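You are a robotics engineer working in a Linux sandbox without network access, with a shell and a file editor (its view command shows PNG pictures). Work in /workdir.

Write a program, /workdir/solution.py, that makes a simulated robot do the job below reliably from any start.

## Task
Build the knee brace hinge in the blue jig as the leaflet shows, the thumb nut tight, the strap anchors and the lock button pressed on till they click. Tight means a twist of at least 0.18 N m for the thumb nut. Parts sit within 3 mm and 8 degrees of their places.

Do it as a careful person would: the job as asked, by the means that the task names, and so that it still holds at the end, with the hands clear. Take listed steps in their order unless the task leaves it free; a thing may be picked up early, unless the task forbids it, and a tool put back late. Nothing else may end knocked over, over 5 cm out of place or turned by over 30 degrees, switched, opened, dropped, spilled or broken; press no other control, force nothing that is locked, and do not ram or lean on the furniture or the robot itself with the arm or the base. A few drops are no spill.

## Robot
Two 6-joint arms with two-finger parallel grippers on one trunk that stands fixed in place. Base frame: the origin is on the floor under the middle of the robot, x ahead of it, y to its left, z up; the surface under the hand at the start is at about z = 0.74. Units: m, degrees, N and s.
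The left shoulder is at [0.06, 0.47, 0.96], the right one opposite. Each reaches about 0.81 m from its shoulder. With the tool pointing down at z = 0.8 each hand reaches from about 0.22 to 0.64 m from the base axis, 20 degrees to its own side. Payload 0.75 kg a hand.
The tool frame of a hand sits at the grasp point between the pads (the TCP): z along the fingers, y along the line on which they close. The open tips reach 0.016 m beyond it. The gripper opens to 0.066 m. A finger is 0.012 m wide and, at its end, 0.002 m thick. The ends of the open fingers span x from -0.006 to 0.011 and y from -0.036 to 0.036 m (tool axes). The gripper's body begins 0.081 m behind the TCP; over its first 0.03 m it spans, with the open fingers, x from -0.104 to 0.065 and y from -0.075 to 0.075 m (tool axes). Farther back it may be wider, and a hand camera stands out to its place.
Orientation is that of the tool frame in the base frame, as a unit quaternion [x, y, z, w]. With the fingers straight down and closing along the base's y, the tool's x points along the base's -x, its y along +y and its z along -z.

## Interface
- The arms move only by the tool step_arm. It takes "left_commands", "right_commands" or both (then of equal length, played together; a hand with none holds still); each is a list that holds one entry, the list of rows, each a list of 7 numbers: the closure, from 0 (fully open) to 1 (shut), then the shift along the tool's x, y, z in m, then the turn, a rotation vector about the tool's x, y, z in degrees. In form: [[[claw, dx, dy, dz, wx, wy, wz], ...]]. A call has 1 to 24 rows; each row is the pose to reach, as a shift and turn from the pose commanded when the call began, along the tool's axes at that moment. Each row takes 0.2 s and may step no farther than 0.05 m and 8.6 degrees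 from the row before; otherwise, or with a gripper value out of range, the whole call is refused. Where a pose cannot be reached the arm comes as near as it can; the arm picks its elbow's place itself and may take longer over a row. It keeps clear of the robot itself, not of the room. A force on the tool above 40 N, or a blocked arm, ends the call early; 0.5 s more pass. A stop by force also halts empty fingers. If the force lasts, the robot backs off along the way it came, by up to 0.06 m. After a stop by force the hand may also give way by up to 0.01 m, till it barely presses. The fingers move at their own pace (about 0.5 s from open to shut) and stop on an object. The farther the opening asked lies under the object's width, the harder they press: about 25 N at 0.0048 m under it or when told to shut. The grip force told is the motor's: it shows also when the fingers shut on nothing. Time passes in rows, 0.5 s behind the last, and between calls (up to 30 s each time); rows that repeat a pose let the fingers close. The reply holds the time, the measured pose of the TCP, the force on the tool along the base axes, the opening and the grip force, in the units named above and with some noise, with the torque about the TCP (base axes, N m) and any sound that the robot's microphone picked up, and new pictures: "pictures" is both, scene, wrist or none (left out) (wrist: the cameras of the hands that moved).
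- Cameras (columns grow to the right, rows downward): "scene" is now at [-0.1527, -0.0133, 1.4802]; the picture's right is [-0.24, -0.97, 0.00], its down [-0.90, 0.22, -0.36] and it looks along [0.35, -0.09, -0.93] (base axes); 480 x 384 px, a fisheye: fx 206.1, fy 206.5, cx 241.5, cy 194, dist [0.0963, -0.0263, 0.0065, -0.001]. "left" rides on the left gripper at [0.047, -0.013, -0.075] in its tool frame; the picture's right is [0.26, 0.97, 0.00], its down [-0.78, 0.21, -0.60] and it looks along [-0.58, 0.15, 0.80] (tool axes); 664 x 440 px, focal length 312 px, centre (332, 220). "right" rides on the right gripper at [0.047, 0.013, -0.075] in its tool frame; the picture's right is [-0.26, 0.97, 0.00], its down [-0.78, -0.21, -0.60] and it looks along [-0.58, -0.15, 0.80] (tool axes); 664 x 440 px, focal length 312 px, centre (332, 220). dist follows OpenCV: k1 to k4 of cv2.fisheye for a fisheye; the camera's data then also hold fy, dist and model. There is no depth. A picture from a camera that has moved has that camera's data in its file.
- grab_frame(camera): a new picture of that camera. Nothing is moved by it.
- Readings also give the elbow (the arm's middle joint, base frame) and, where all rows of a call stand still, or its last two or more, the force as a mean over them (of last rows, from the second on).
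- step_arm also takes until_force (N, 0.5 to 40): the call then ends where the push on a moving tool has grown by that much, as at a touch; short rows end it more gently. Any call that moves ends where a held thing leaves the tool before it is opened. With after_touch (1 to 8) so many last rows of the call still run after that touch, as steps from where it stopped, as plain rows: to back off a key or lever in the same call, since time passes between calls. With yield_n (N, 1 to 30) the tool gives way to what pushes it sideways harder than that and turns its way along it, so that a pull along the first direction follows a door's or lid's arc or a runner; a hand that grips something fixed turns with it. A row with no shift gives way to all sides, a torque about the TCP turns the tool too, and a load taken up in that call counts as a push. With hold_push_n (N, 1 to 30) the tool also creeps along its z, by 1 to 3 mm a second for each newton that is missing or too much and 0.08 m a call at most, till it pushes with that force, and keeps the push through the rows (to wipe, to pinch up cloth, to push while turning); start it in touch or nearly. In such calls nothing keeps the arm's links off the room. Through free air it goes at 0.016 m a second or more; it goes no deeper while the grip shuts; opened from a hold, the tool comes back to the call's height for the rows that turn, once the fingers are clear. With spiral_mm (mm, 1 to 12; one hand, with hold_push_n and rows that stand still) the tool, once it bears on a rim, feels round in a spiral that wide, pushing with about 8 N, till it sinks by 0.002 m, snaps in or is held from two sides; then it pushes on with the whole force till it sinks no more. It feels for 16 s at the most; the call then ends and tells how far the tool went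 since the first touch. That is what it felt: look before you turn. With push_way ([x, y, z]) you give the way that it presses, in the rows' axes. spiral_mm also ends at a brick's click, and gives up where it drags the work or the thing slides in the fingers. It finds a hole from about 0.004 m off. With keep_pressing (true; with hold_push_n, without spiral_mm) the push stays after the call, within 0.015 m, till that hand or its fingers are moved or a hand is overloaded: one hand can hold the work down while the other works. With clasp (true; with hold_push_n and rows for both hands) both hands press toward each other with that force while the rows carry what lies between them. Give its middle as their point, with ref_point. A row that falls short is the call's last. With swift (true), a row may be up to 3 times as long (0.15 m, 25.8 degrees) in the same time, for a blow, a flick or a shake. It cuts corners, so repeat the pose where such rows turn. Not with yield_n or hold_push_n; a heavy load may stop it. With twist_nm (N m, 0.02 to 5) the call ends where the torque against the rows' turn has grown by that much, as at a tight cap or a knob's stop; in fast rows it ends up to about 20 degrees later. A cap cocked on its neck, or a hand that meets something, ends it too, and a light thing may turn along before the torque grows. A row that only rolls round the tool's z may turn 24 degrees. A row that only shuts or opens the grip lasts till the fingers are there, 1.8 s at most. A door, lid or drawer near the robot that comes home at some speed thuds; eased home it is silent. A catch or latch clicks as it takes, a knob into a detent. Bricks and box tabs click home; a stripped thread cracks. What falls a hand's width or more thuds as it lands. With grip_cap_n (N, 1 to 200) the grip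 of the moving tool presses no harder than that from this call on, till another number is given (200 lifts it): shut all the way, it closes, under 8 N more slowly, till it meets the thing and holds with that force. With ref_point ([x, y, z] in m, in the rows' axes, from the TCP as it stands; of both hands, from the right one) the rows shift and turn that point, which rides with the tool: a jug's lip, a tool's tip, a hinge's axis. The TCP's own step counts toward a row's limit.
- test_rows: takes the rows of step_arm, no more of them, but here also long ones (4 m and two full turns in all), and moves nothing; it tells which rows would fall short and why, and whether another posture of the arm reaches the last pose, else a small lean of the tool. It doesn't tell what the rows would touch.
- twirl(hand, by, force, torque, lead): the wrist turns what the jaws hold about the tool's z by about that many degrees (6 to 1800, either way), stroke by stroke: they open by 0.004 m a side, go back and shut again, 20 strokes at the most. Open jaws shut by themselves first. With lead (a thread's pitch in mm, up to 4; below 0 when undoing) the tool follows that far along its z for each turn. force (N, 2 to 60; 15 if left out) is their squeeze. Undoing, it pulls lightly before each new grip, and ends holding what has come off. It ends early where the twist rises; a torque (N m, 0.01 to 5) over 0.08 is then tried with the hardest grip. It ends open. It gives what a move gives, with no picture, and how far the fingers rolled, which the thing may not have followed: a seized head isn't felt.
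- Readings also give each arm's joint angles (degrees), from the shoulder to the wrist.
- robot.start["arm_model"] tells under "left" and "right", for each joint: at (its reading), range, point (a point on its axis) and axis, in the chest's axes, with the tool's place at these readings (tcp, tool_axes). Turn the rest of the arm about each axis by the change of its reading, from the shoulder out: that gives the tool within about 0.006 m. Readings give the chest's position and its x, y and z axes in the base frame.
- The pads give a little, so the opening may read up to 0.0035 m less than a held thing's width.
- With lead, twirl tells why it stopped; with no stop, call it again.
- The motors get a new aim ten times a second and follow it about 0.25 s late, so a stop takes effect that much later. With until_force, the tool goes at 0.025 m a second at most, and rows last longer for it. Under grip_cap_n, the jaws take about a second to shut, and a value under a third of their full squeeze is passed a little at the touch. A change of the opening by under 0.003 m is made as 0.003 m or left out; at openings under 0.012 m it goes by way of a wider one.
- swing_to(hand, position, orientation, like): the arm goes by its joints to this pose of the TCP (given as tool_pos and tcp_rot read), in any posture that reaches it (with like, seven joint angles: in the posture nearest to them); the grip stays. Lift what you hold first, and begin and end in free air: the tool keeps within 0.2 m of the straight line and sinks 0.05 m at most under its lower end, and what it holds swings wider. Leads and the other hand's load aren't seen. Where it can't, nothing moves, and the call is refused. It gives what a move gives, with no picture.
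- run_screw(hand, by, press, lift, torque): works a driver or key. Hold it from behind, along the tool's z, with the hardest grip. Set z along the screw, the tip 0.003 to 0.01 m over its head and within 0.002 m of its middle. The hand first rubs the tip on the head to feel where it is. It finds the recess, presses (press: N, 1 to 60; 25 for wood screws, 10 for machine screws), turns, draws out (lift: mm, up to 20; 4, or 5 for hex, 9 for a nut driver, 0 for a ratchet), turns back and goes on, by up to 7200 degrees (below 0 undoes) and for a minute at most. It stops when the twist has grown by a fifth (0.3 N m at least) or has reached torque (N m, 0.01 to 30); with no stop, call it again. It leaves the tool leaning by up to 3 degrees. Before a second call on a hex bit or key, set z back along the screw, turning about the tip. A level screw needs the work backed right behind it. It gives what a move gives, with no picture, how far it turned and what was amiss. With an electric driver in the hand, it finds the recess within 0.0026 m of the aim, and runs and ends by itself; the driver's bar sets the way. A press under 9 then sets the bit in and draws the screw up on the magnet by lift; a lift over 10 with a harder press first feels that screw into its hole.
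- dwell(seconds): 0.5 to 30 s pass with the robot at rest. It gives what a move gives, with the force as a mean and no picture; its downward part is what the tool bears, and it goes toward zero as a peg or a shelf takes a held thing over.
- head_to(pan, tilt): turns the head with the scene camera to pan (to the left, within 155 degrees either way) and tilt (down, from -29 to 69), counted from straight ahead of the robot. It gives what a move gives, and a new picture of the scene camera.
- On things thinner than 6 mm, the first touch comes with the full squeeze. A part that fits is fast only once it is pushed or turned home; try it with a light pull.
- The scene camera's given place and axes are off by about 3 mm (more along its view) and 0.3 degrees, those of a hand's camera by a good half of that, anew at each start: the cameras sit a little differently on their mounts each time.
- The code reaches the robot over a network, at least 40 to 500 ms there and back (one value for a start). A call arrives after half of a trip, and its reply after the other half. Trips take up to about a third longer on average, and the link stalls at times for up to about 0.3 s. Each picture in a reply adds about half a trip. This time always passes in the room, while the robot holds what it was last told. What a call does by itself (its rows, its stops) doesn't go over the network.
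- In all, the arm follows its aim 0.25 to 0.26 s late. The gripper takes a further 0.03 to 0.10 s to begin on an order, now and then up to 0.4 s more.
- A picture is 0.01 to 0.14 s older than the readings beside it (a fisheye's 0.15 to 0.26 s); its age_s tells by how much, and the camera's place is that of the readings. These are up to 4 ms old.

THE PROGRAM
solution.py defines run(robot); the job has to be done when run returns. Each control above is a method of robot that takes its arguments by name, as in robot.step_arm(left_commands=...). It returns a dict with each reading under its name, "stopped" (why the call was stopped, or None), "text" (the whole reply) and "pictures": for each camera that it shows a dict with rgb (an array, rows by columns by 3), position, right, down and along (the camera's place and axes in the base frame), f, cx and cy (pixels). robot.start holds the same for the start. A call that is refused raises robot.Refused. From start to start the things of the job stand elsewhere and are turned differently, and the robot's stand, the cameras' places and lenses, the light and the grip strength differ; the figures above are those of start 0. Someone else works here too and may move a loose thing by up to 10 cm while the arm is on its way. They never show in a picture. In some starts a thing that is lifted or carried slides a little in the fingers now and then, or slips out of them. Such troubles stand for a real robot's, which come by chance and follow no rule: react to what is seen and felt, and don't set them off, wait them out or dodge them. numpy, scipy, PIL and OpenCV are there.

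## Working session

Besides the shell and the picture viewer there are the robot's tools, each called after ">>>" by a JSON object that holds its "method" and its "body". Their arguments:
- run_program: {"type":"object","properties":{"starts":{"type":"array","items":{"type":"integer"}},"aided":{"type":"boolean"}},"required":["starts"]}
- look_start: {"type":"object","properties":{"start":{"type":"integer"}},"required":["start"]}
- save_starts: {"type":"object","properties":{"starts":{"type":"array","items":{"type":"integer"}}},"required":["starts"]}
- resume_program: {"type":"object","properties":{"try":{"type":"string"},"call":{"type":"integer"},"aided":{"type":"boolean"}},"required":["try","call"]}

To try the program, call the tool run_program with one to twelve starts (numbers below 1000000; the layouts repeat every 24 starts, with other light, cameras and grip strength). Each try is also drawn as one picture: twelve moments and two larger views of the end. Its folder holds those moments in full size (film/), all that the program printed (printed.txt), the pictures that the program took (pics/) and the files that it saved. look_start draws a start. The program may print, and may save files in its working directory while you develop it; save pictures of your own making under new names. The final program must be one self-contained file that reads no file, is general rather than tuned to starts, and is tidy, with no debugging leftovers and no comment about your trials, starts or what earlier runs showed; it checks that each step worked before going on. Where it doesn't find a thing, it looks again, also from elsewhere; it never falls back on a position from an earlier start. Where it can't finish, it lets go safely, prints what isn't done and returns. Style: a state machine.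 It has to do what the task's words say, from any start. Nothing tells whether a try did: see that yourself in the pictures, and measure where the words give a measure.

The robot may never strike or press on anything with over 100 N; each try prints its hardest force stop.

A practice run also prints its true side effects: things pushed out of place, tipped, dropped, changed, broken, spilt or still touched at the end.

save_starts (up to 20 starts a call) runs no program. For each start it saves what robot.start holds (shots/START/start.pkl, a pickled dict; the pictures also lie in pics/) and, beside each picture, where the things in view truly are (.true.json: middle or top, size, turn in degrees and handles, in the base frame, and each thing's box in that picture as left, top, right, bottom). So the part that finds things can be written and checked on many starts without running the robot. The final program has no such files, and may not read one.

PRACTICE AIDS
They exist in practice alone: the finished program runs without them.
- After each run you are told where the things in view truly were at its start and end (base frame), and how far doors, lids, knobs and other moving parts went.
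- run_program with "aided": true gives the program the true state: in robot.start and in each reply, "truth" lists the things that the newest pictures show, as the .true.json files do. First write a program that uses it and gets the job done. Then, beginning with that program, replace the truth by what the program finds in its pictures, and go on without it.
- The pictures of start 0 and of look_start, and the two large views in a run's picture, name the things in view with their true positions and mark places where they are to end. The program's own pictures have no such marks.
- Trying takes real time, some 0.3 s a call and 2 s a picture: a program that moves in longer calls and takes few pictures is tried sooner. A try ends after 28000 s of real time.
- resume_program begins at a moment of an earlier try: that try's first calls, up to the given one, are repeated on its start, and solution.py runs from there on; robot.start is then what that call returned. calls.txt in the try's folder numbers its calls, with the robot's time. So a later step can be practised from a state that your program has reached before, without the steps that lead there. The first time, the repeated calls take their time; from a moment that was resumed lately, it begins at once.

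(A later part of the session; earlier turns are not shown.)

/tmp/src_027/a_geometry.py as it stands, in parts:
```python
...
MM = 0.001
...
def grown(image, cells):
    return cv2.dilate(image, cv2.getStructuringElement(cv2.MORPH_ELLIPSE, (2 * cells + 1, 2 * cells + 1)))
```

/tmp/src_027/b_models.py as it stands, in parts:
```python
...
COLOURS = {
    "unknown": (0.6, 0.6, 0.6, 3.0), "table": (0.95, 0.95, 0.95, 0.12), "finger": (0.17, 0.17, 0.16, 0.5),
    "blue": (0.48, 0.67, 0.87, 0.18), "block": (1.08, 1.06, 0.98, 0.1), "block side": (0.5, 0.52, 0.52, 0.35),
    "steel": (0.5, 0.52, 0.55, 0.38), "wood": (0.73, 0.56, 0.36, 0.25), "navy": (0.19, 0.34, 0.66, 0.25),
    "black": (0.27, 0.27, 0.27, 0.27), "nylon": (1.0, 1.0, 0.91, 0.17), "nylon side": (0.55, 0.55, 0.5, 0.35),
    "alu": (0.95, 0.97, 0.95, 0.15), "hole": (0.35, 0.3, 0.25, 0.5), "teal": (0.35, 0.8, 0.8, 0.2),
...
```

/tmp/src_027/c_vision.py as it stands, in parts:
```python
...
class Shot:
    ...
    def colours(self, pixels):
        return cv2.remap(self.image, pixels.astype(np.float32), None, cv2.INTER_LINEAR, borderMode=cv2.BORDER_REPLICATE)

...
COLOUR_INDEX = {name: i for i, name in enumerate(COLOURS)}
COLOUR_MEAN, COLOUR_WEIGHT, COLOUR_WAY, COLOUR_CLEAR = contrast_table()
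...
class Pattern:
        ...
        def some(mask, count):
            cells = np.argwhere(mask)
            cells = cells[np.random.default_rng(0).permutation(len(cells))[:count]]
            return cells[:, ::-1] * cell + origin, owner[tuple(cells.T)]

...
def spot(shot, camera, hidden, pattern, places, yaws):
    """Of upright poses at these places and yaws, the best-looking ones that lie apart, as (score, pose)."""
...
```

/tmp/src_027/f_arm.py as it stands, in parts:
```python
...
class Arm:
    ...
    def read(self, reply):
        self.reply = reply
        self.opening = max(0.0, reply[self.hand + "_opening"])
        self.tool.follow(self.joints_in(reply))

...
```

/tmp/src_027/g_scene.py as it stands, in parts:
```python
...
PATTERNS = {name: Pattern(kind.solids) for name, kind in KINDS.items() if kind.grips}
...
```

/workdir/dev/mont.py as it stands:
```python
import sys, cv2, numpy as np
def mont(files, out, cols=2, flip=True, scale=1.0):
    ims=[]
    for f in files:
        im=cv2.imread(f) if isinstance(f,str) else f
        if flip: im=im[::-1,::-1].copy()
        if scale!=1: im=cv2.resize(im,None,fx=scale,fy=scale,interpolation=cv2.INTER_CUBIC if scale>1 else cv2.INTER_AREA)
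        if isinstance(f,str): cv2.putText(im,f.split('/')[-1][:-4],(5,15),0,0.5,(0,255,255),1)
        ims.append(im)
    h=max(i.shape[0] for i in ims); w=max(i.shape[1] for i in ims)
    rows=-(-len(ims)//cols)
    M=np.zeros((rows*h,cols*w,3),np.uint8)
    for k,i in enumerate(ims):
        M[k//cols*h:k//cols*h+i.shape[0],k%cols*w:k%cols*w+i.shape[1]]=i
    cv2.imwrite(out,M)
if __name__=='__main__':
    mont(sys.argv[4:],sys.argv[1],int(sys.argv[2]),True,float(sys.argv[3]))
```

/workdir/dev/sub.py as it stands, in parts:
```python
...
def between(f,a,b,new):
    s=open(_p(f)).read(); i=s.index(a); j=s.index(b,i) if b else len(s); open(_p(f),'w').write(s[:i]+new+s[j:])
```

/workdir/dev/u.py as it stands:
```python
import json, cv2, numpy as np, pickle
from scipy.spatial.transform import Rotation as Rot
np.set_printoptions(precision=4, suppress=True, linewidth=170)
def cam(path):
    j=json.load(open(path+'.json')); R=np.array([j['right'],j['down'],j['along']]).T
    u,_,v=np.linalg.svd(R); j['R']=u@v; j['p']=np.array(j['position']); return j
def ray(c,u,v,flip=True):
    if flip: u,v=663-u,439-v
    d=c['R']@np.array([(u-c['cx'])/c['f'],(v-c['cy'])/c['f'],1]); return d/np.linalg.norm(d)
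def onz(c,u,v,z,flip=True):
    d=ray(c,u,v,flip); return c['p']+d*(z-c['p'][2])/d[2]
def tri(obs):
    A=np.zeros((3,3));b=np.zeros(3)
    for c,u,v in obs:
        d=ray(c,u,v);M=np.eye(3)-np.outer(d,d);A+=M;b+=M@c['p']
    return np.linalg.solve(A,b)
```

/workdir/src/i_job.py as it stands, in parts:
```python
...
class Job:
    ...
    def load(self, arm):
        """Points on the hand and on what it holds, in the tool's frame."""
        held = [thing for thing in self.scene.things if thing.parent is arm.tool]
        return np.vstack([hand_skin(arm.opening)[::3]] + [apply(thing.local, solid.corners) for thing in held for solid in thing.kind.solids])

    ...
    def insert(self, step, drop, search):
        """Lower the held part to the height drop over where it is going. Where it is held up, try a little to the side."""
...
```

```bash
cd /workdir; cat src/c_vision.py | sed -n 150,330p; cat src/e_belief.py
```

```text
def unlike(colours, index):
    """Squared distance of colours (points by samples by 3) from the colour expected at each point."""
    off = colours - COLOUR_MEAN[index][:, None]
    return (off @ COLOUR_WEIGHT[index] * off).sum(-1)


def find_edges(shot, edges, pixels, reach):
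    """Along each normal: the offset of the best-fitting colour step, and how convincing it is (0 to 1)."""
    reach = np.broadcast_to(reach, len(pixels))
    span = int(np.ceil(reach.max())) + 4
    offsets = np.arange(-span, span + 0.1, 0.5)
    line = pixels[:, None] + offsets[:, None] * edges.normal[:, None]
    along = edges.normal[:, None, ::-1] * [1, -1]
    profile = (shot.colours(line) + shot.colours(line + along) + shot.colours(line - along)) / 3
    value = np.einsum("nkc,nc->nk", profile, COLOUR_WAY[edges.inner, edges.outer])
    step = (value[:, 2:-8] + value[:, 3:-7] - value[:, 7:-3] - value[:, 8:-2]) / 2
    offsets = offsets[5:-5]
    fitting = 1 / (1 + (unlike(profile[:, :-10], edges.inner) + unlike(profile[:, 10:], edges.outer)) / 25)
    peak = np.zeros(step.shape, bool)
    peak[:, 1:-1] = (step[:, 1:-1] >= step[:, :-2]) & (step[:, 1:-1] > step[:, 2:])
    quality = np.clip(step / 0.45, 0, 1) * np.minimum(1.4 * fitting, 1) * peak * (step > 0.1)
    best = np.clip((quality * np.exp(-np.square(offsets / reach[:, None]))).argmax(1), 1, len(offsets) - 2)
    rows = np.arange(len(best))
    before, here, after = step[rows, best - 1], step[rows, best], step[rows, best + 1]
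    fine = np.clip(0.5 * (before - after) / np.minimum(before - 2 * here + after, -1e-6), -0.5, 0.5)
    offset = offsets[best] + 0.5 * fine
    return offset, quality[rows, best] * (np.abs(offset) < 1.3 * reach)


def best_shift(shot, edges, pixels, reach):
    """The shift of the whole sketch, up to reach pixels, that lays its edges on the picture's."""
    pick = np.arange(0, len(pixels), max(1, len(pixels) // 250))
    pattern = -np.einsum("nd,nc->ndc", edges.normal[pick], COLOUR_WAY[edges.inner[pick], edges.outer[pick]]).reshape(-1, 6)
    steps = np.arange(-(reach // 2) * 2, reach + 1, 2.0)
    shifts = np.array(list(itertools.product(steps, steps)))
    response = np.einsum("snk,nk->sn", shot.slope_at(pixels[pick] + shifts[:, None]), pattern.astype(np.float32))
    score = np.clip(response, -0.2, 0.6) @ COLOUR_CLEAR[edges.inner[pick], edges.outer[pick]]
    return shifts[(score * (1 - 0.15 * (shifts ** 2).sum(1) / reach ** 2)).argmax()]


def pixel_slopes(shot, points):
    """How the pixels of points (camera frame) move with a shift and a turn of them about the camera."""
    x, y, z = points.T
    zero = np.zeros(len(z))
    by_shift = (shot.f / z)[:, None, None] * np.stack([np.c_[zero + 1, zero, -x / z], np.c_[zero, zero + 1, -y / z]], 1)
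    return np.concatenate([by_shift, np.cross(points[:, None], by_shift)], 2)


# place: the thing's pose in the camera. A step d from there costs d' weight d / 2 - pull' d.
# support: the share of its edges that the picture bears out. count: how many of those there are.
Fit = namedtuple("Fit", "place weight pull support count")


def fit_thing(shot, solids, start, prior, others, carried=()):
    """Lay a thing's edges on the picture, from the pose start with covariance prior. Carried things move with it."""
    place, stiffness = start, np.linalg.inv(prior)
    edges, reach = None, None
    for stage, narrowing in enumerate((None, 1.0, 0.8, 0.55, 0.35, 0.2)):
        if stage in (0, 4) or norm(gap(place, sketched)[:3]) > 0.002 or norm(gap(place, sketched)[3:]) > 0.03:
            sketched = place
            edges = Sketch(shot, [(solids, place)] + [(s, place @ p) for s, p in carried] + others).edges()
        if len(edges.point) < 10:
            return Fit(place, np.zeros((6, 6)), np.zeros(6), 0.0, 0.0)
        points = apply(place, edges.point)
        pixels = shot.project(points)
        slopes = pixel_slopes(shot, points) @ lever(-place[:3, 3])
        if stage == 0:
            mean = slopes.mean(0)
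            doubt = mean @ prior @ mean.T
            reach = min(11.0, 3 * np.sqrt(np.einsum("ndi,ij,ndj->", slopes, prior, slopes) / len(pixels) / 2))
            if np.trace(doubt) > 8:
                shift = best_shift(shot, edges, pixels, min(70, 2.2 * np.sqrt(np.trace(doubt))))
                place = nudge(place, prior @ mean.T @ np.linalg.solve(doubt + np.eye(2), shift))
                off_mean = slopes - mean
                reach = min(reach, 4 + 2.5 * np.sqrt(np.einsum("ndi,ij,ndj->", off_mean, prior, off_mean) / len(pixels) / 2))
            continue
        now = max(2.5, reach * narrowing)
        offset, quality = find_edges(shot, edges, pixels, now)
        per_mm = shot.f * MM / points[:, 2]
        clear = COLOUR_CLEAR[edges.inner, edges.outer]
        noise = np.hypot(0.25 * now, 0.2 * per_mm)
        weights = quality * clear / (noise ** 2 + offset ** 2)
        rows = np.c_[np.einsum("nd,ndk->nk", edges.normal, slopes), np.hypot(0.25, 0.1 * per_mm)]
        weight, pull = rows.T @ (rows * weights[:, None]), rows.T @ (weights * offset)
        swelling = weight[:6, 6] / (weight[6, 6] + 1)
        weight, pull = weight[:6, :6] - np.outer(swelling, weight[6, :6]), pull[:6] - swelling * pull[6]
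        step = np.linalg.solve(weight + stiffness, pull + stiffness @ gap(start, place))
        place, pull = nudge(place, step), pull - weight @ step
    good = clear @ ((quality > 0.25) & (np.abs(offset - rows[:, :6] @ step) < 0.9 + 0.25 * per_mm))
    size = np.ptp(edges.point, axis=0).max() + 0.005
    softer = np.linalg.inv(np.eye(6) + weight @ spread(0.1 * MM, 0.15 * MM / size))
    return Fit(place, softer @ weight, softer @ pull, good / (clear.sum() + 2), good)


# ---------------------------------------------------------------- finding things

class Pattern:
    """Points on a thing's top with their colours, and points just beside it."""

    def __init__(self, solids):
        corners = np.vstack([solid.corners for solid in solids])
        cell = max(0.7 * MM, np.ptp(corners, axis=0).max() / 250)
        origin = corners[:, :2].min(0) - 14 * cell
        owner = np.zeros((np.ptp(corners[:, :2], axis=0) / cell + 29).astype(int)[::-1], np.uint8)
        solids = sorted(solids, key=lambda solid: solid.corners[:, 2].max())
        for k, solid in enumerate(solids):
            fill_hull(owner, (solid.corners[:, :2] - origin) / cell, k + 1)
        tops = np.array([0] + [solid.corners[:, 2].max() for solid in solids])
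        colours = np.array([0] + [COLOUR_INDEX[solid.colour] for solid in solids])

        def some(mask, count):
            cells = np.argwhere(mask)
            cells = cells[np.random.default_rng(0).permutation(len(cells))[:count]]
            return cells[:, ::-1] * cell + origin, owner[tuple(cells.T)]

        inner, which = some((owner > 0) & (grown(owner, 2) == 255 - grown(255 - owner, 2)), 70)
        self.inner, self.colours = np.c_[inner, tops[which]], colours[which]
        self.main = np.bincount(self.colours).argmax()
        beside = some((grown(owner, 8) > 0) & (grown(owner, 4) == 0), 40)[0]
        self.beside = [np.c_[beside, np.full(len(beside), z)] for z in (0, np.median(self.inner[:, 2]))]


def spot(shot, camera, hidden, pattern, places, yaws):
    """Of upright poses at these places and yaws, the best-looking ones that lie apart, as (score, pose)."""
    view = inverse(camera)

    def sample(points, colour):
        pixels = shot.project(points)
        index = np.clip(pixels / 2, 0, np.array(hidden.shape[::-1]) - 1).astype(int)
        unseen = hidden[index[..., 1], index[..., 0]] | ~shot.inside(pixels, 1) | (points[..., 2] < 0.02)
        return np.where(unseen, 0.25, shot.likeness(colour)[index[..., 1], index[..., 0]])

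    centres = apply(view, places)
    probes = pattern.inner[pattern.colours == pattern.main][:12] @ view[:3, :3].T
    likely = sample(centres[:, None] + probes, pattern.main).mean(1) > 0.33
    places, centres = places[likely], centres[likely]
    scores = np.zeros((len(places), len(yaws)))
    for k, yaw in enumerate(yaws):
        axes = (view[:3, :3] @ rot_z(yaw)).T
        for colour in np.unique(pattern.colours):
            scores[:, k] += sample(centres[:, None] + pattern.inner[pattern.colours == colour] @ axes, colour).sum(1)
        spill = np.minimum(*[sample(centres[:, None] + points @ axes, pattern.main) for points in pattern.beside])
        scores[:, k] = scores[:, k] / len(pattern.inner) - spill.mean(1)
    found = []
    while len(found) < 5 and scores.size and scores.max() > 0.3:
        at, k = np.unravel_index(scores.argmax(), scores.shape)
        found.append((scores[at, k], pose(places[at], rot_z(yaws[k]))))
        scores[np.linalg.norm(places - places[at], axis=1) < 0.022] = 0
    return found


def find_board(picture, board, tint):
    """The pose of the bluish (tint 1) or brownish (-1) oblong board in the head's picture, or None."""
    cell, white = 0.003, table_white(picture["rgb"])
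    low, high = board.corners.min(0), board.corners.max(0)
    size = (np.rint((high - low)[1::-1] / cell / 2).astype(int) * 2 + 1)
    lens = np.array([[picture["f"], 0, picture["cx"] - 0.5], [0, picture["fy"], picture["cy"] - 0.5], [0, 0, 1]])
    cells = np.dstack(np.meshgrid(np.arange(-90, 91), np.arange(-170, 171), [0], indexing="ij")) * cell
    best = (0.35, None)
    for yaw in np.arange(-20, 20.5, 1) * DEG:
        places = apply(pose([0.55, 0, TABLE_Z + 0.7 * high[2]], rot_z(yaw)), cells)
        seen = apply(inverse(picture_pose(picture)), places)
        pixels = cv2.fisheye.distortPoints(seen[..., :2] / seen[..., 2:], lens, np.array(picture["dist"], float))
        colours = cv2.remap(picture["rgb"], pixels.astype(np.float32), None, cv2.INTER_LINEAR) / white
        tinted = np.clip(tint * (colours[..., 2] - colours[..., 0]) / 0.25 - 0.2, 0, 1)
        inner, outer = (cv2.boxFilter(tinted, -1, tuple(s.tolist()), normalize=False) for s in (size, size + 12))
        score = (inner - 1.5 * (outer - inner)) / size.prod()
        if score.max() > best[0]:
            centre = places[np.unravel_index(score.argmax(), score.shape)] - rot_z(yaw) @ (low + high) / 2
            best = (score.max(), pose([*centre[:2], TABLE_Z], rot_z(yaw)))
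    return best[1]


def picture_pose(picture):
    axes = np.array([picture["right"], picture["down"], picture["along"]]).T
    return pose(picture["position"], Rotation.from_matrix(axes).as_matrix())


# ---------------------------------------------------------------- where everything is believed to be

class Belief:
    """One Kalman filter over the arms' reading errors, the cameras' mounts and the poses of all things."""

    def __init__(self):
        self.cov = np.zeros((0, 0))
        self.members = []

    def enrol(self, member, cov):
        first = len(self.cov)
        self.cov = np.pad(self.cov, (0, len(cov)))
        self.cov[first:, first:] = cov
        self.members.append(member)
        return slice(first, len(self.cov))

    def restart(self, rows, cov):
        self.cov[rows] = 0
        self.cov[:, rows] = 0
        self.cov[rows, rows] = cov

    def relation(self, frame, thing):
        """The thing's pose in a frame, and how a step of that follows from the unknowns."""
        outer, inner = frame.world(), thing.world()
        slopes = thing.slopes(inner[:3, 3]) - frame.slopes(inner[:3, 3])
        return inverse(outer) @ inner, both_halves(outer[:3, :3].T) @ slopes

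    def expect(self, frame, thing):
        place, slopes = self.relation(frame, thing)
        return place, slopes @ self.cov @ slopes.T

    def surprise(self, camera, thing, fit):
        """Squared distance, in standard deviations, of a fit from what was expected."""
        place, cov = self.expect(camera, thing)
        pull = fit.pull + fit.weight @ gap(fit.place, place)
        step = cov @ np.linalg.solve(np.eye(6) + fit.weight @ cov, pull)
        return step @ np.linalg.solve(cov, step)

    def absorb(self, camera, thing, fit):
        total = np.zeros(len(self.cov))
        for _ in range(2):
            place, slopes = self.relation(camera, thing)
            gain = self.cov @ slopes.T @ np.linalg.inv(np.eye(6) + fit.weight @ slopes @ self.cov @ slopes.T)
            step = gain @ (fit.pull + fit.weight @ (gap(fit.place, place) + slopes @ total)) - total
            for member in self.members:
                member.correct(step[member.rows])
            total += step
        self.cov = self.cov - gain @ fit.weight @ slopes @ self.cov
        self.cov = (self.cov + self.cov.T) / 2


class Frame:
    """A pose that rides with a parent, or stands in the base frame."""

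    def __init__(self, belief, parent, local, cov):
        self.belief, self.parent, self.local = belief, parent, local
        self.rows = belief.enrol(self, cov)

    def outer(self):
        return self.parent.world() if self.parent else np.eye(4)

    def world(self):
        return self.outer() @ self.local

    def slopes(self, point):
        result = self.parent.slopes(point) if self.parent else np.zeros((6, len(self.belief.cov)))
        result[:, self.rows] = lever(point - self.world()[:3, 3]) @ both_halves(self.outer()[:3, :3])
        return result

    def correct(self, step):
        self.local = nudge(self.local, step)

    def loosen(self, cov):
        self.belief.cov[self.rows, self.rows] += cov


class Thing(Frame):
    """play is the covariance of how it may have moved unseen."""

    def __init__(self, belief, name, parent, local, cov, play):
        super().__init__(belief, parent, local, cov)
        self.name, self.kind, self.play = name, KINDS[name], play
        self.lost = False

    def put(self, parent, local, cov, play):
        self.parent, self.local, self.play, self.lost = parent, local, play, False
        self.kind = KINDS[self.name]
        self.belief.restart(self.rows, cov)

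    def hand_over(self, parent):
        """From now on it rides with another parent."""
        self.local, slopes = self.belief.relation(parent, self)
        self.parent = parent
        self.belief.cov[self.rows] = slopes @ self.belief.cov
        self.belief.cov[:, self.rows] = self.belief.cov @ slopes.T


class Tool:
    """The true pose of a hand, from the joint angles that go with its reading.

    The errors are: each joint's zero, the give of four joints under the arm's weight, the place of the arm's base,
    that of the hand on the wrist, and a rest that is forgotten as the hand moves on.
    """

    REST = spread(0.5 * MM, 0.14 * DEG)

    def __init__(self, belief, hand, q):
        self.belief, self.hand, self.q = belief, hand, q
        sizes = np.r_[np.array([0.7, 1.0, 1.5, 2.5, 2.0, 2.0]) * DEG, np.array([0.05, 0.1, 0.5, 0.5]) * DEG,
                      [1 * MM] * 3, [0.15 * DEG] * 3, [1 * MM] * 3, [0.4 * DEG] * 3, np.sqrt(np.diag(self.REST))]
        self.errors = np.zeros(len(sizes))
        self.rows = belief.enrol(self, np.diag(sizes ** 2))
        self.cached = None

    def model(self, q):
        """The true pose at these joint angles, and how a step of it follows from the errors."""
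        tool, joints = forward(self.hand, q + self.errors[:6])
        load = (weight_torques(self.hand, q) - [0, 8.5, 3.8, 0, 0, 0])[1:5]
        slopes = np.c_[joints, joints[:, 1:5] * load, lever(tool[:3, 3] - shoulder(self.hand)), both_halves(tool[:3, :3]), np.eye(6)]
        return nudge(tool, slopes[:, 6:] @ self.errors[6:]), slopes

    def joints(self, tool):
        """The joint angles that would be read with the hand truly at this pose."""
        aim = tool
        for _ in range(3):
            q = joints_for(self.hand, aim) - self.errors[:6]
            aim = nudge(tool, -self.model(q)[1][:, 6:] @ self.errors[6:])
        return q

    def world(self):
        self.cached = self.cached or self.model(self.q)
        return self.cached[0]

    def slopes(self, point):
        result = np.zeros((6, len(self.belief.cov)))
        result[:, self.rows] = lever(point - self.world()[:3, 3]) @ self.cached[1]
        return result

    def correct(self, step):
        self.errors = self.errors + step
        self.cached = None

    def follow(self, q):
        moved = gap(forward(self.hand, q)[0], forward(self.hand, self.q)[0])
        self.q, self.cached = q, None
        self.forget(np.exp(-norm(moved[:3]) / 0.06 - norm(moved[3:]) / 0.5 - 0.01))

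    def forget(self, keep):
        rest = slice(self.rows.stop - 6, self.rows.stop)
        self.errors[-6:] *= keep
        self.belief.cov[rest] *= keep
        self.belief.cov[:, rest] *= keep
        self.belief.cov[rest, rest] += (1 - keep ** 2) * self.REST
        self.cached = None
```

```bash
cd /workdir; cat > /tmp/u2.py <<'E'
import json,glob,numpy as np,re,collections
R=collections.defaultdict(list)
for s in range(20):
    seen={}
    for f in glob.glob(f'/workdir/shots/{s}/pics/*.true.json'):
        d=json.load(open(f)); 
        for t in (d if isinstance(d,list) else d.get('things',[])):
            p=t.get('middle') or t.get('top'); seen[(t['name'],tuple(p))]=t
    for (n,p),t in seen.items():
        r=np.hypot(p[0]-.06,abs(p[1])-.47)
        if abs(p[1])>0.25: R[re.sub(r'\d','',n)].append((round(r,3),p[0],p[1]))
for n,v in R.items():
    a=np.array(v); print(n,len(v),'r',a[:,0].min(),a[:,0].max(),'x',a[:,1].min(),a[:,1].max(),'|y|',abs(a[:,2]).min(),abs(a[:,2]).max())
E
python3 /tmp/u2.py; for d in runs/02[6-7]_*; do echo $d; grep -A0 -B1 "== search" $d/log.txt | grep seen | cut -c1-200 | sed 's/d \[.*s [0-9]* |//' ; grep -A12 "== search" $d/log.txt | grep " + " | cut -c1-70; done
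```

```text
runs/026_start0
runs/026_start1
[715 1065.4]   left button 0.32 n22  seen [417.5  38.  746.9] true [0.421, 0.053] foot 0.748 yaw -1.0 tilt 0
[717 1070.7]   + button [0.417 0.05  0.747] 89 d [ 0.1 -0.1 -0.3  0.1 
runs/026_start2
runs/026_start3
[ 13   28.9]   left cuff 0.11 n22  seen [424.  350.5 739.1] true [0.392, 0.396] foot 0.74 yaw -90.0 tilt 0
[ 15   32.7]   + cuff [0.39 0.4  0.74] -179 d [-0.1 -0.1  0.3 -0.1  0.
runs/026_start4
[147  223.3]   left hub 0.00 n0  seen [707.4 435.7 740. ] true [0.778, 0.486] foot 0.74 yaw -121.0 tilt 0
[149  229.3]   + hub [0.77  0.495 0.74 ] -31 d [-0.1 -0.   0.1  0.   0
runs/026_start5
[ 52   96.2]   left cuff 0.03 n6  seen [410.9 399.8 740. ] true [0.409, 0.346] foot 0.74 yaw -92.0 tilt 0
[ 54   99.9]   + cuff [0.406 0.348 0.74 ] -1 d [-0.1  0.1  0.2  0.2  0
runs/026_start6
runs/026_start7
runs/026_start8
[550  882.7]   + nut [ 0.49 -0.3   0.74] 27 d [ 0.2 -0.1 -0.7 -0.1 -0.
runs/026_start9
[378  497.3]   left washer 0.42 n19  seen [413.6 -42.9 758. ] true [0.417, -0.058] foot 0.748 yaw 65.0 tilt 180
[381  506.5]   + washer [ 0.415 -0.057  0.747] 1 d [ 0.2  0.1 -0.4 -0.
runs/027_start10
runs/027_start11
[611 1139.6]   left button 0.10 n10  seen [436.6  57.5 747.2] true [0.44, 0.083] foot 0.748 yaw -17.0 tilt 0
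[613 1145.5]   + button [0.443 0.086 0.747] 74 d [-0.1  0.1  0.1  0.3 
runs/027_start12
[395  617.6]   right nut 0.00 n0  seen [ 673.8 -241.6  740. ] true [0.697, -0.323] foot 0.74 yaw -132.0 tilt 0
[397  623.3]   + nut [ 0.7   -0.321  0.74 ] 20 d [-0.4  0.1  0.3  0.1 
runs/027_start13
runs/027_start14
[287  496.5]   + calf bar [0.518 0.074 0.74 ] -24 d [-0.3  0.4  0.5 -0
runs/027_start15
[ 43   86.6]   left cuff 0.03 n6  seen [431.9 474.7 740.4] true [0.474, 0.455] foot 0.74 yaw -127.0 tilt 0
[ 45   91.6]   + cuff [0.472 0.458 0.74 ] 143 d [ 0.  -0.  -0.1 -0.2  
runs/027_start16
[ 44   78.2]   left cuff 0.12 n26  seen [421.4 461.2 741.3] true [0.439, 0.508] foot 0.74 yaw -94.0 tilt 0
[ 46   81.1]   + cuff [0.442 0.51  0.74 ] 176 d [ 0.  -0.  -0.  -0.2  
runs/027_start17
[121  198.9]   left pad 0.00 n0  seen [735.9 314.2 740. ] true [0.799, 0.337] foot 0.74 yaw -97.0 tilt 0
[123  203.2]   + pad [0.802 0.337 0.74 ] 7 d [ 0.1  0.  -0.1 -0.   0.7
runs/027_start18
runs/027_start19
[434  667.0]   + nut [ 0.525 -0.315  0.74 ] 20 d [ 0.2 -0.1 -0.3 -0.1 
runs/027_start7
[ 24   50.4]   left cuff 0.18 n40  seen [415.9 329.5 741.4] true [0.404, 0.328] foot 0.74 yaw -89.0 tilt 0
[ 27   59.2]   + cuff [0.4   0.329 0.74 ] 1 d [-0.4  0.   1.  -0.   1.
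[122  196.5]   + cuff [ 0.466 -0.284  0.74 ] 6 d [-0.4  0.   0.8 -0.1 
runs/027_start9
[829 1178.1]   left button 0.03 n2  seen [434.   -3.3 747.4] true [0.435, 0.044] foot 0.748 yaw -12.0 tilt 0
[831 1183.3]   + button [0.433 0.044 0.747] 78 d [ 0.3 -0.2 -0.5 -0.1 Traceback (most recent call last):
  File "/tmp/u2.py", line 8, in <module>
    p=t.get('middle') or t.get('top'); seen[(t['name'],tuple(p))]=t
                                                       ~~~~~^^^
TypeError: 'NoneType' object is not iterable
```

```bash
cd /workdir; head -c 700 $(ls shots/0/pics/*scene.true.json); echo; sed -i "s/p=t.get('middle') or t.get('top');/p=next(v for k,v in t.items() if isinstance(v,list) and len(v)==3);/" /tmp/u2.py; python3 /tmp/u2.py; cat runs/027_start17/printed.txt | tail; cat dev/fake.py
```

```text
{"time_s": 0.0, "things": [{"name": "round knee pad", "centre": [0.657, 0.335, 0.745], "size": [0.058, 0.058, 0.01], "yaw": -87.0, "tilt": 0, "foot_top_z": [0.74, 0.75], "box": [130, 113, 142, 123]}, {"name": "hinge hub", "centre": [0.684, 0.426, 0.763], "size": [0.058, 0.073, 0.046], "yaw": -90.0, "tilt": 0, "foot_top_z": [0.74, 0.786], "box": [114, 113, 126, 125]}, {"name": "long thigh bar", "centre": [0.455, 0.146, 0.764], "size": [0.236, 0.028, 0.013], "yaw": -93.0, "tilt": 0, "foot_top_z": [0.758, 0.771], "box": [147, 130, 199, 145]}, {"name": "nylon washer", "centre": [0.388, -0.019, 0.759], "size": [0.026, 0.026, 0.003], "yaw": -93.0, "tilt": 0, "foot_top_z": [0.758, 0.761]}, {"name":
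round knee pad 19 r 0.6 0.701 x 0.646 0.745 |y| 0.297 0.374
hinge hub 20 r 0.602 0.74 x 0.662 0.789 |y| 0.316 0.467
padded cuff 80 r 0.34 0.449 x 0.398 0.509 |y| 0.279 0.477
thumb nut 15 r 0.549 0.732 x 0.566 0.773 |y| 0.257 0.316
lock button 18 r 0.521 0.721 x 0.576 0.771 |y| 0.276 0.433
strap anchor 5 r 0.504 0.538 x 0.561 0.582 |y| 0.322 0.412
Not done: pad, hub, washer, thigh bar, washer, calf bar, washer, plate, green pin, red pin, nut, button, anchor, anchor, anchor, anchor
placed 4 t 289.7 calls 165 cpu 21
"""fake.py start [chance of a stop] : dry run of the state logic on an ideal robot, without pictures"""
exec(open('/workdir/dev/lib.py').read())
exec(open('/workdir/dev/z_dev.py').read().replace("def run(robot)","def dev_run(robot)"))
s=int(sys.argv[1]); P=float(sys.argv[2]) if len(sys.argv)>2 else 0; rng=np.random.default_rng(s)
FX=pickle.load(open('/workdir/dev/fixtures.pkl','rb'))
NM={'padded cuff':'cuff','round knee pad':'pad','hinge hub':'hub','thumb nut':'nut','lock button':'button','strap anchor':'anchor'}
class Ideal:
    class Refused(Exception): pass
    def __init__(s,start):
        s.start=start; s.t=0; s.state={k:v for k,v in start.items() if k.startswith(('left','right'))}; s.cmd={}; s.turned=0
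        s.q={h:joints_for(h,pose(start[h+'_tool_pos'],Rotation.from_quat(start[h+'_tcp_rot']).as_matrix())) for h in HANDS}
    def settle(s,h):
        qc=joints_for(h,s.cmd[h]); v=Slack(h); c=qc+v.terms(qc,np.zeros(6))@v.values; band=(v.terms(qc,-np.ones(6))-v.terms(qc,np.zeros(6)))@v.values
        s.q[h]=np.clip(s.q[h],c-band,c+band); q=s.q[h]/DEG
        if q[4]<8 or abs(q[3])>172 or abs(q[5])>172 or q[1]>81.5 or q[2]<12: say(f'!!!! posture {h} {q.round()}')
    def reply(s,**k):
        for h in HANDS:
            T=forward(h,s.q[h])[0]; s.state.update({h+'_tool_pos':T[:3,3].tolist(),h+'_tcp_rot':Rotation.from_matrix(T[:3,:3]).as_quat().tolist(),h+'_joint angles':np.insert((s.q[h]-JOINT_ZERO)/DEG,2,0).tolist()})
        return dict(s.state,t=s.t,text=k.get('text',''),stopped=k.get('stopped'),pictures={})
    def swing_to(s,hand,position,orientation,like):
        s.cmd[hand]=pose(position,Rotation.from_quat(orientation).as_matrix()); s.settle(hand); return s.reply()
    def step_arm(s,**kw):
        h='left' if 'left_commands' in kw else 'right'; rows=np.array(kw[h+'_commands'][0]); base=s.cmd[h]; assert 1<=len(rows)<=24
        prev=np.eye(4)
        for r in rows:
            T=pose(r[1:4],turn(r[4:]*DEG)); g=gap(T,prev); assert norm(g[:3])<=.05 and norm(g[3:])<=8.6*DEG and 0<=r[0]<=1; prev=T
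            s.cmd[h]=base@T; s.settle(h)
        if 'hold_push_n' in kw:
            s.cmd[h]=s.cmd[h]@pose(np.array(kw['push_way'])*(creep_length(len(rows)) if kw['hold_push_n']<10 else .002)); s.settle(h)
        s.t+=.5+.2*len(rows); op=(1-rows[-1,0])*FULL_OPENING
        if rows[-1,0]==1: op=s.state[h+'_opening'] if s.state[h+'_opening']==0 else .035 if job.state in('screw',) else job.plan.width-.001
        s.state[h+'_opening']=op; s.state[h+'_ft_torque']=[0,0,0]; s.state[h+'_force']=[0,0,0]
        if job.state=='screw' and rows[-1,0]==1:
            if job.height()>-.0072: job.part.local=raised(job.part.local,-.0003)
            else: s.state[h+'_ft_torque']=[0,0,.6]
        if rng.random()<P:
            s.cmd[h]=forward(h,s.q[h])[0]
            if rng.random()<.5 and rows[-1,0]==1: s.state[h+'_opening']=0.
            return s.reply(stopped='fake stop')
        return s.reply(text='click' if kw.get('hold_push_n',0)>10 else '')
def look(sc,arm,*things): return [True]*len(things)
def stock(sc,arm,shot,wanted,floor=0):
    for t in sc.things: t.lost=False
class Sh: anchored=True
Scene.look=look; Scene.photograph=lambda *a:Sh(); Scene.take_stock=stock
os.makedirs('/tmp/fk',exist_ok=True); d=pickle.load(open(f'/workdir/shots/{s}/start.pkl','rb')); T=truth(s); os.chdir('/tmp/fk'); DEV['tmax']=1e9
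job=Job(Recorder(Ideal(d))); sc=job.scene; c=np.eye(6)*1e-6
_LOG=LOG
def LOG(text,job=None,state=None,**k):
    if job is not None: job.state=state.__name__; say(f'== {state.__name__} step {len(job.placed)}')
    else: _LOG(text,**k)
job.state='start'
for h,a in job.arms.items(): a.swing(resting_pose(h))
sc.jig=sc.add('jig',None,FX[s][0],c,c); sc.tray=sc.add('tray',None,FX[s][1],c,c)
for n,*at in TRAY_PLACES: sc.add(n,sc.tray,pose(np.array(at)*MM),c,c)
for t in T:
    if t['name'] in NM:
        Q=pose([*t['centre'][:2],.74],rot_z((t['yaw']+90)*DEG)); sc.add(NM[t['name']],None,Q@pose([-.0075*(t['name']=='hinge hub'),0,0]),c,c)
for k,n in enumerate(job.missing()): sc.add(n,None,pose([.56+.07*(k//2),.53*(-1 if n in('nut','button') or k%2 else 1),.74]),c,c)
job.run(job.survey); print('t',DEV['t'],'calls',DEV['n'],'upsets',job.upsets)
```

```bash
cd /workdir; sed -n 1,150p src/c_vision.py; cat dev/z_dev.py; cat dev/x_force.py; cat dev/sub.py
```

```text
# ---------------------------------------------------------------- pictures and edges

def table_white(rgb):
    """The colour of the table: the bluer ones among the brightest greys."""
    colours = rgb[::4, ::4].reshape(-1, 3) + 1.0
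    level = colours.mean(1)
    greys = colours[np.ptp(colours, axis=1) < 0.25 * level]
    greys = greys[greys.mean(1) > 0.75 * np.percentile(greys.mean(1), 97)] if len(greys) else colours
    blueness = greys[:, 2] / greys[:, 0]
    return np.median(greys[blueness >= np.percentile(blueness, 40)], 0)


class Shot:
    """A hand camera's picture with its colours scaled so that the table is white."""

    def __init__(self, picture, white):
        self.f = picture["f"]
        self.centre = np.array([picture["cx"], picture["cy"]]) - 0.5
        self.image = cv2.GaussianBlur(picture["rgb"].astype(np.float32) / np.float32(white), (0, 0), 0.6)
        self.size = np.array(self.image.shape[1::-1])
        self.slopes = None
        self.likenesses = {}

    def project(self, points):
        return points[..., :2] / np.maximum(points[..., 2:], 1e-4) * self.f + self.centre

    def rays(self, pixels):
        return np.c_[(pixels - self.centre) / self.f, np.ones(len(pixels))]

    def inside(self, pixels, margin=4):
        return ((pixels > margin) & (pixels < self.size - 1 - margin)).all(-1)

    def colours(self, pixels):
        return cv2.remap(self.image, pixels.astype(np.float32), None, cv2.INTER_LINEAR, borderMode=cv2.BORDER_REPLICATE)

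    def likeness(self, colour):
        """For every second pixel, how well it has this colour (0 to 1)."""
        if colour not in self.likenesses:
            offs = {c: self.image[::2, ::2] - COLOUR_MEAN[c] for c in (colour, COLOUR_INDEX["table"])}
            far = {c: (off @ COLOUR_WEIGHT[c] * off).sum(-1) for c, off in offs.items()}
            self.likenesses[colour] = (far[colour] <= far[COLOUR_INDEX["table"]] + 1) / (1 + np.square(far[colour] / 10))
        return self.likenesses[colour]

    def slope_at(self, pixels):
        if self.slopes is None:
            soft = cv2.GaussianBlur(self.image, (0, 0), 1.5)
            self.slopes = np.dstack([cv2.Sobel(soft, -1, 1, 0, scale=0.5), cv2.Sobel(soft, -1, 0, 1, scale=0.5)])
        index = np.clip(np.rint(pixels).astype(int), 0, self.size - 1)
        return self.slopes[index[..., 1], index[..., 0]]


def contrast_table():
    """For each pair of colours: the direction that tells them apart best, scaled to 1, and how clear that is."""
    means = np.array([COLOURS[c][:3] for c in COLOURS])
    covs = [np.outer(m, m) * COLOURS[c][3] ** 2 + np.outer(m - m.mean(), m - m.mean()) * 0.15 ** 2
            + np.eye(3) * (0.02 + 0.03 * m.mean()) ** 2 for c, m in zip(COLOURS, means)]
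    way, clear = np.zeros((len(means), len(means), 3)), np.zeros((len(means), len(means)))
    for i, j in itertools.permutations(range(len(means)), 2):
        direction = np.linalg.solve(covs[i] + covs[j], means[i] - means[j])
        strength = direction @ (means[i] - means[j]) + 1e-9
        way[i, j] = direction / strength
        noise = 0.012 * norm(way[i, j])
        clear[i, j] = min(1.0, np.sqrt(strength) / 2.5, 0.08 / noise) if strength > 0.8 else 0.0
    return means, np.linalg.inv(covs), way, clear


COLOUR_INDEX = {name: i for i, name in enumerate(COLOURS)}
COLOUR_MEAN, COLOUR_WEIGHT, COLOUR_WAY, COLOUR_CLEAR = contrast_table()


class Sketch:
    """How a list of (solids, pose in the camera) would appear in a shot."""

    def __init__(self, shot, things):
        self.shot = shot
        self.things = things
        self.pieces = []
        for owner, (solids, place) in enumerate(things):
            for solid in solids:
                corners = apply(place, solid.corners)
                ahead = np.flatnonzero(corners[:, 2] > 0.004)
                if len(ahead) < 3:
                    continue
                pixels = shot.project(corners[ahead])
                low, high = pixels.min(0), pixels.max(0)
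                if len(ahead) < len(corners):
                    low, high = low - 2000, high + 2000
                if (high > 0).all() and (low < shot.size).all():
                    self.pieces.append((owner, solid, ahead, pixels, low, high))
        self.colours = np.array([COLOUR_INDEX[p[1].colour] for p in self.pieces] + [COLOUR_INDEX["unknown"]])

    def cast(self, pixels):
        """Index of the piece that each pixel shows (-1 for none), and its depth."""
        rays = self.shot.rays(pixels)
        depth, hit = np.full(len(rays), np.inf), np.full(len(rays), -1)
        u, v = pixels[:, 0], pixels[:, 1]
        for k, (owner, solid, _, _, low, high) in enumerate(self.pieces):
            near = np.flatnonzero((u >= low[0]) & (u <= high[0]) & (v >= low[1]) & (v <= high[1]))
            if len(near):
                place = self.things[owner][1]
                normals = solid.planes[:, :3] @ place[:3, :3].T
                slope = rays[near] @ normals.T + 1e-12
                reach = (normals @ place[:3, 3] - solid.planes[:, 3]) / slope
                enter = np.where(slope < 0, reach, 0).max(1)
                leave = np.where(slope > 0, reach, np.inf).min(1)
                first = (enter < leave) & (enter > 0) & (enter < depth[near])
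                depth[near[first]], hit[near[first]] = enter[first], k
        return hit, depth

    def edges(self, spacing=4.0):
        """Points on the visible outlines of the first thing, where the colour should change."""
        found = [np.zeros((0, 6))]
        place = self.things[0][1]
        for k, (owner, solid, ahead, pixels, _, _) in enumerate(self.pieces):
            if owner > 0 or not solid.seen:
                continue
            hull = cv2.convexHull(pixels.astype(np.float32), returnPoints=False)[:, 0]
            after = np.roll(hull, -1)
            sides = pixels[after] - pixels[hull]
            lengths = np.linalg.norm(sides, axis=1) + 1e-9
            useful = np.minimum(lengths, 700)
            ends = np.cumsum(useful)
            at = np.arange(spacing / 2, ends[-1], spacing if ends[-1] < 700 else 2 * spacing)
            side = np.searchsorted(ends, at)
            part = 1 - (ends[side] - at) / useful[side]
            first, second = ahead[hull[side]], ahead[after[side]]
            depths = apply(place, solid.corners)[:, 2]
            part = part * depths[first] / (part * depths[first] + (1 - part) * depths[second])
            points = solid.corners[first] * (1 - part[:, None]) + solid.corners[second] * part[:, None]
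            normals = (sides / lengths[:, None])[side][:, ::-1] * [1, -1]
            found.append(np.c_[np.full(len(at), k), points, normals])
        found = np.vstack(found)
        found = found[self.shot.inside(self.shot.project(apply(place, found[:, 1:4])))]
        piece, points, normals = found[:, 0].astype(int), apply(place, found[:, 1:4]), found[:, 4:]
        offsets = np.array([-2.5, -0.4, 0.4, 2.5, -6.0, 6.0])
        hit, depth = self.cast((self.shot.project(points) + offsets[:, None, None] * normals).reshape(-1, 2))
        hit, depth = hit.reshape(6, -1), depth.reshape(6, -1)
        colour = self.colours[hit]
        finger = colour == COLOUR_INDEX["finger"]
        keep = (hit[1] == piece) & (colour[2] == colour[3]) & (COLOUR_CLEAR[colour[1], colour[2]] > 0)
        keep &= (colour[0] == colour[1]) | (COLOUR_CLEAR[colour[0], colour[1]] < 0.5)
        keep &= depth[2] > points[:, 2] - 0.002
        keep &= finger[1] | ~(finger[2] | (finger & (depth < points[:, 2] + 0.004)).any(0))
        return Edges(found[keep, 1:4], normals[keep], colour[1][keep], colour[2][keep])


Edges = namedtuple("Edges", "point normal inner outer")



# ======== DEV ONLY
import pickle, io, os, time, traceback
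DEV = dict(calls=[], n=0, shot=None, im=None, t=0.0, cpu=time.process_time(), out=None)
np.set_printoptions(suppress=True, linewidth=200)

def say(text):
    if DEV['out'] is None: DEV['out'] = open('log.txt', 'w')
    DEV['out'].write(f"[{DEV['n']:3d} {DEV['t']:6.1f}] {text}\n"); DEV['out'].flush()

class Recorder:
    def __init__(s, robot): s.robot = robot; s.start = robot.start; s.Refused = robot.Refused
    def __getattr__(s, name):
        def call(**kw):
            reply = getattr(s.robot, name)(**kw); DEV['n'] += 1; DEV['t'] = reply.get('t', DEV['t'])
            if reply.get('truth'): DEV['truth'] = reply['truth']
            slim = dict(reply); slim['pictures'] = {c: {k: v for k, v in p.items() if k != 'rgb'} for c, p in reply.get('pictures', {}).items()}
            DEV['calls'].append((DEV['n'], name, kw, slim))
            extra = [l for l in reply['text'].split('\n') if l and not l.startswith(('t:', 'left', 'right', 'chest', 'head pan', 'truth', 'pictures', 'stops so far')) and name != 'grab_frame']
            if extra or reply.get('stopped'): say(f"    ! {name} {reply.get('stopped')} {extra}"[:400])
            return reply
        return call

class Pk(pickle.Pickler):
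    def persistent_id(s, o):
        if isinstance(o, Recorder): return 'robot'
        if isinstance(o, type) and globals().get(o.__name__) is o: return 'class:' + o.__name__
        if type(o).__name__ == 'Kind': return next(('kind:' + n for n, k in KINDS.items() if k is o), None)
    def reducer_override(s, o):
        if not isinstance(o, type) and globals().get(type(o).__name__) is type(o) and not isinstance(o, tuple):
            return object.__new__(type(o)).__reduce_ex__(1)[:2] + (o.__dict__,)
        if isinstance(o, tuple) and hasattr(o, '_fields'): return type(o), tuple(o)
        return NotImplemented

def load_snapshot(path, robot):
    class Up(pickle.Unpickler):
        def persistent_load(s, i):
            if i == 'class:Plan': return lambda *a: Plan(*a) if len(a) == len(Plan._fields) else Plan(*a[:6], 0.0, *a[6:])
            return robot if i == 'robot' else KINDS[i[5:]] if i.startswith('kind:') else globals()[i[6:]]
    return Up(open(path, 'rb')).load()

def flush_overlay():
    if DEV['im'] is not None: cv2.imwrite(f"ov/{DEV['imn']:03d}.jpg", DEV['im'][::-1, ::-1], [1, 88]); DEV['im'] = None

def LOG(text, shot=None, arm=None, thing=None, fit=None, job=None, state=None, goal=None, point=None):
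    if job is not None:
        flush_overlay(); os.makedirs('snap', exist_ok=True)
        with open(f"snap/{DEV['n']:03d}_{state.__name__}.pkl", 'wb') as f: Pk(f).dump((job, state.__name__, DEV['n']))
        if state.__name__ == 'next_step': pickle.dump(DEV['calls'], open('calls.pkl', 'wb'))
        say(f"== {state.__name__} step {len(job.placed)} cpu {time.process_time() - DEV['cpu']:.0f} at {time.strftime('%H:%M:%S')}")
        if len(job.placed) >= DEV.get('stop', 99) or DEV['t'] > DEV.get('tmax', 2300): raise StopIteration
        return
    if goal is not None:
        p = GRIP_POINT if point is None else point; T = arm.tool.world(); way = -goal[:2, 0] / norm(goal[:2, 0]); R = np.array([[*way, 0], [-way[1], way[0], 0], [0, 0, 1]])
        text = f"  {text}: miss {(R @ (apply(T, p) - apply(goal, p)) / MM).round(1)} {(R @ gap(T, goal)[3:] / DEG).round(1)} F {(R @ arm.reply[arm.hand + '_force']).round(0)} open {arm.opening / MM:.1f}"
    if shot is not None:
        os.makedirs('ov', exist_ok=True)
        if shot is not DEV['shot']:
            flush_overlay(); DEV.update(shot=shot, imn=DEV['n'], im=np.clip(shot.image[..., ::-1] * 215, 0, 255).astype(np.uint8).copy())
        if DEV['im'] is not None:
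            th = [(thing.kind.solids, fit.place)] + [(s, inverse(arm.camera.local) @ p) for s, p in arm.fingers()] + [([prism('table', oblong(3000, 3000), 900, 910, False)], np.eye(4))]
            e = Sketch(shot, th).edges(5); col = (0, 200, 0) if thing.name in ('jig', 'tray') else (0, 0, 255)
            for p in shot.project(apply(fit.place, e.point)): cv2.circle(DEV['im'], tuple(np.rint(p * 16).astype(int).tolist()), 8, col, -1, cv2.LINE_AA, 4)
        place, cov = thing.belief.expect(arm.camera, thing); Rw = arm.camera.world()[:3, :3]
        text += f" d {(both_halves(Rw) @ gap(fit.place, place) / ([MM] * 3 + [DEG] * 3)).round(1)} s {thing.belief.surprise(arm.camera, thing, fit):.0f}"
        T = DEV.get('truth'); T = T.get('things', T) if isinstance(T, dict) else T
        if T and thing.name not in ('jig', 'tray'):
            W = arm.camera.world() @ fit.place; near = [t for t in T if thing.name.split()[0] in t['name'] and norm(np.subtract(t['centre'], W[:3, 3])) < 0.13]
            if near:
                t = min(near, key=lambda t: norm(np.subtract(t['centre'], W[:3, 3])))
                text += f" | seen {(W[:3, 3] / MM).round(1)} true {t['centre'][:2]} foot {t['foot_top_z'][0]} yaw {t['yaw']} tilt {t['tilt']}"
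    say(text)

def run(robot):
    robot = Recorder(robot); DEV.update(CONFIG)
    try:
        if DEV.get('snap') and robot.start['t'] > 5:
            job, state, DEV['n'] = load_snapshot(DEV['snap'], robot); state = getattr(job, DEV.get('state', state))
        else:
            job = Job(robot); state = job.start
        job.run(state)
    except StopIteration: pass
    except Exception:
        say(traceback.format_exc()); print(traceback.format_exc()[-600:])
    flush_overlay(); pickle.dump(DEV['calls'], open('calls.pkl', 'wb'))
    print('placed', len(job.placed), 't', DEV['t'], 'calls', DEV['n'], 'cpu', round(time.process_time() - DEV['cpu']))

FORCED = {7: ([0.3582, 0.2156, 1.0399], {6: 'peg', 8: 'flat', 12: 'peg'}), 9: ([0.3049, 0.1802, 1.0873], {7: 'peg', 10: 'flat', 11: 'peg'})}
_place = Job.place
def place(self):
    for at, todo in FORCED.values():
        if norm(np.subtract(self.robot.start['left_tool_pos'], at)) < 0.0006 and len(self.placed) in todo:
            how = todo.pop(len(self.placed)); say('FORCED ' + how)
            self.stopover = self.origin if how == 'peg' else pose((self.scene.tray.world() @ TRAY_SPOTS[0])[:3, 3], self.origin[:3, :3])
            return self.set_down
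    return _place(self)
Job.place = place
def _p(f): return '/workdir/src/'+f+('' if f.endswith('.py') else '.py')
def sub(f,a,b):
    s=open(_p(f)).read(); assert s.count(a)>=1,(f,a); open(_p(f),'w').write(s.replace(a,b))
def between(f,a,b,new):
    s=open(_p(f)).read(); i=s.index(a); j=s.index(b,i) if b else len(s); open(_p(f),'w').write(s[:i]+new+s[j:])
```

```bash
cd /workdir; cat > /tmp/e1.py <<'E'
import sys; sys.path.insert(0,'/workdir/dev'); from sub import *
# pattern about its centre
sub('c_vision','''    """Points on a thing's top with their colours, and points just beside it."""

    def __init__(self, solids):
        corners''','''    """Points on a thing's top with their colours, and points just beside it, all from the centre of its main colour."""

    def __init__(self, solids):
        solids = [solid for solid in solids if COLOUR_CLEAR[COLOUR_INDEX[solid.colour], COLOUR_INDEX["table"]] > 0]
        corners''')
between('c_vision','''        self.inner, self.colours = np.c_''','''def spot(''','''        self.colours = colours[which]
        self.main = np.bincount(self.colours).argmax()
        self.centre = next(solid for solid in solids if COLOUR_INDEX[solid.colour] == self.main).corners.mean(0) * [1, 1, 0]
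        self.inner = np.c_[inner, tops[which]] - self.centre
        beside = some((grown(owner, 8) > 0) & (grown(owner, 4) == 0), 40)[0]
        self.beside = [np.c_[beside, np.full(len(beside), z)] - self.centre for z in (0, np.median(self.inner[:, 2]))]


''')
E
python3 /tmp/e1.py; cat > /tmp/u3.py <<'E'
exec(open('/workdir/dev/lib.py').read())
for c in ('alu','nylon','nylon side','grey','block','strip'): print(c, COLOUR_CLEAR[COLOUR_INDEX[c],COLOUR_INDEX['table']])
for n,p in PATTERNS.items(): print(n,list(COLOURS)[p.main],(p.centre/MM).round(1),{list(COLOURS)[c]:int((p.colours==c).sum()) for c in set(p.colours)})
E
python3 /tmp/u3.py; cat dev/lib.py
```

```text
alu 0.0
nylon 0.41448864850855693
nylon side 0.8593044428565774
grey 0.5067155187278003
block 0.4613901694167601
strip 0.4903649561949015
cuff shell [0. 0. 0.] {'shell': 65, 'slot': 5}
pad navy [ 0. -0.  0.] {'navy': 70}
hub black [0. 0. 0.] {'black': 69, 'steel': 1}
washer nylon [-0. -0.  0.] {'nylon': 68, 'nylon side': 2}
thigh bar teal [  0. 150.   0.] {'hole': 14, 'teal': 54, 'steel': 2}
calf bar orange [   0. -135.    0.] {'hole': 11, 'orange': 59}
plate grey [-0. -0.  0.] {'grey': 69, 'hole': 1}
green pin green [-0.  0.  0.] {'green': 70}
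red pin red [-0.  0.  0.] {'red': 70}
nut black [-0.  0.  0.] {'dark': 3, 'black': 67}
button red [0. 0. 0.] {'red': 65, 'dark red': 5}
anchor black [0. 0. 0.] {'dark': 2, 'strip': 15, 'black': 53}
import sys,glob,os,time; sys.path.insert(0,'/workdir/dev')
from u import *
from mont import mont
VERB=[0]; IMS=[]
def overlay(shot,sc,arm,thing,fit,scale=1):
    im=cv2.resize(np.clip(shot.image[...,::-1]*215,0,255).astype(np.uint8),None,fx=scale,fy=scale,interpolation=cv2.INTER_CUBIC)
    th=[(thing.kind.solids,fit.place)]+[(s,inverse(arm.camera.local)@p) for s,p in arm.fingers()]+[([prism('table',oblong(3000,3000),900,910,False)],np.eye(4))]
    e=Sketch(shot,th).edges(3)
    for p in shot.project(apply(fit.place,e.point)): cv2.circle(im,tuple(np.rint(((p+.5)*scale-.5)*16).astype(int)),10,(0,0,255),-1,cv2.LINE_AA,4)
    return im
def LOG(text,shot=None,arm=None,thing=None,fit=None):
    if VERB[0]: print(text)
    if VERB[0]>1 and shot is not None: IMS.append(overlay(shot,None,arm,thing,fit))
for f in sorted(glob.glob('/workdir/src/[a-y]_*.py')): exec(compile(open(f).read(),f,'exec'))
class Fake:
    def __init__(s,start): s.start=start
def truth(s):
    out=[]
    for f in glob.glob(f'/workdir/shots/{s}/pics/*.true.json'):
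        for t in json.load(open(f))['things']:
            if not any(t['name']==o['name'] and norm(np.subtract(t['centre'],o['centre']))<.005 for o in out): out.append(t)
    return out
```

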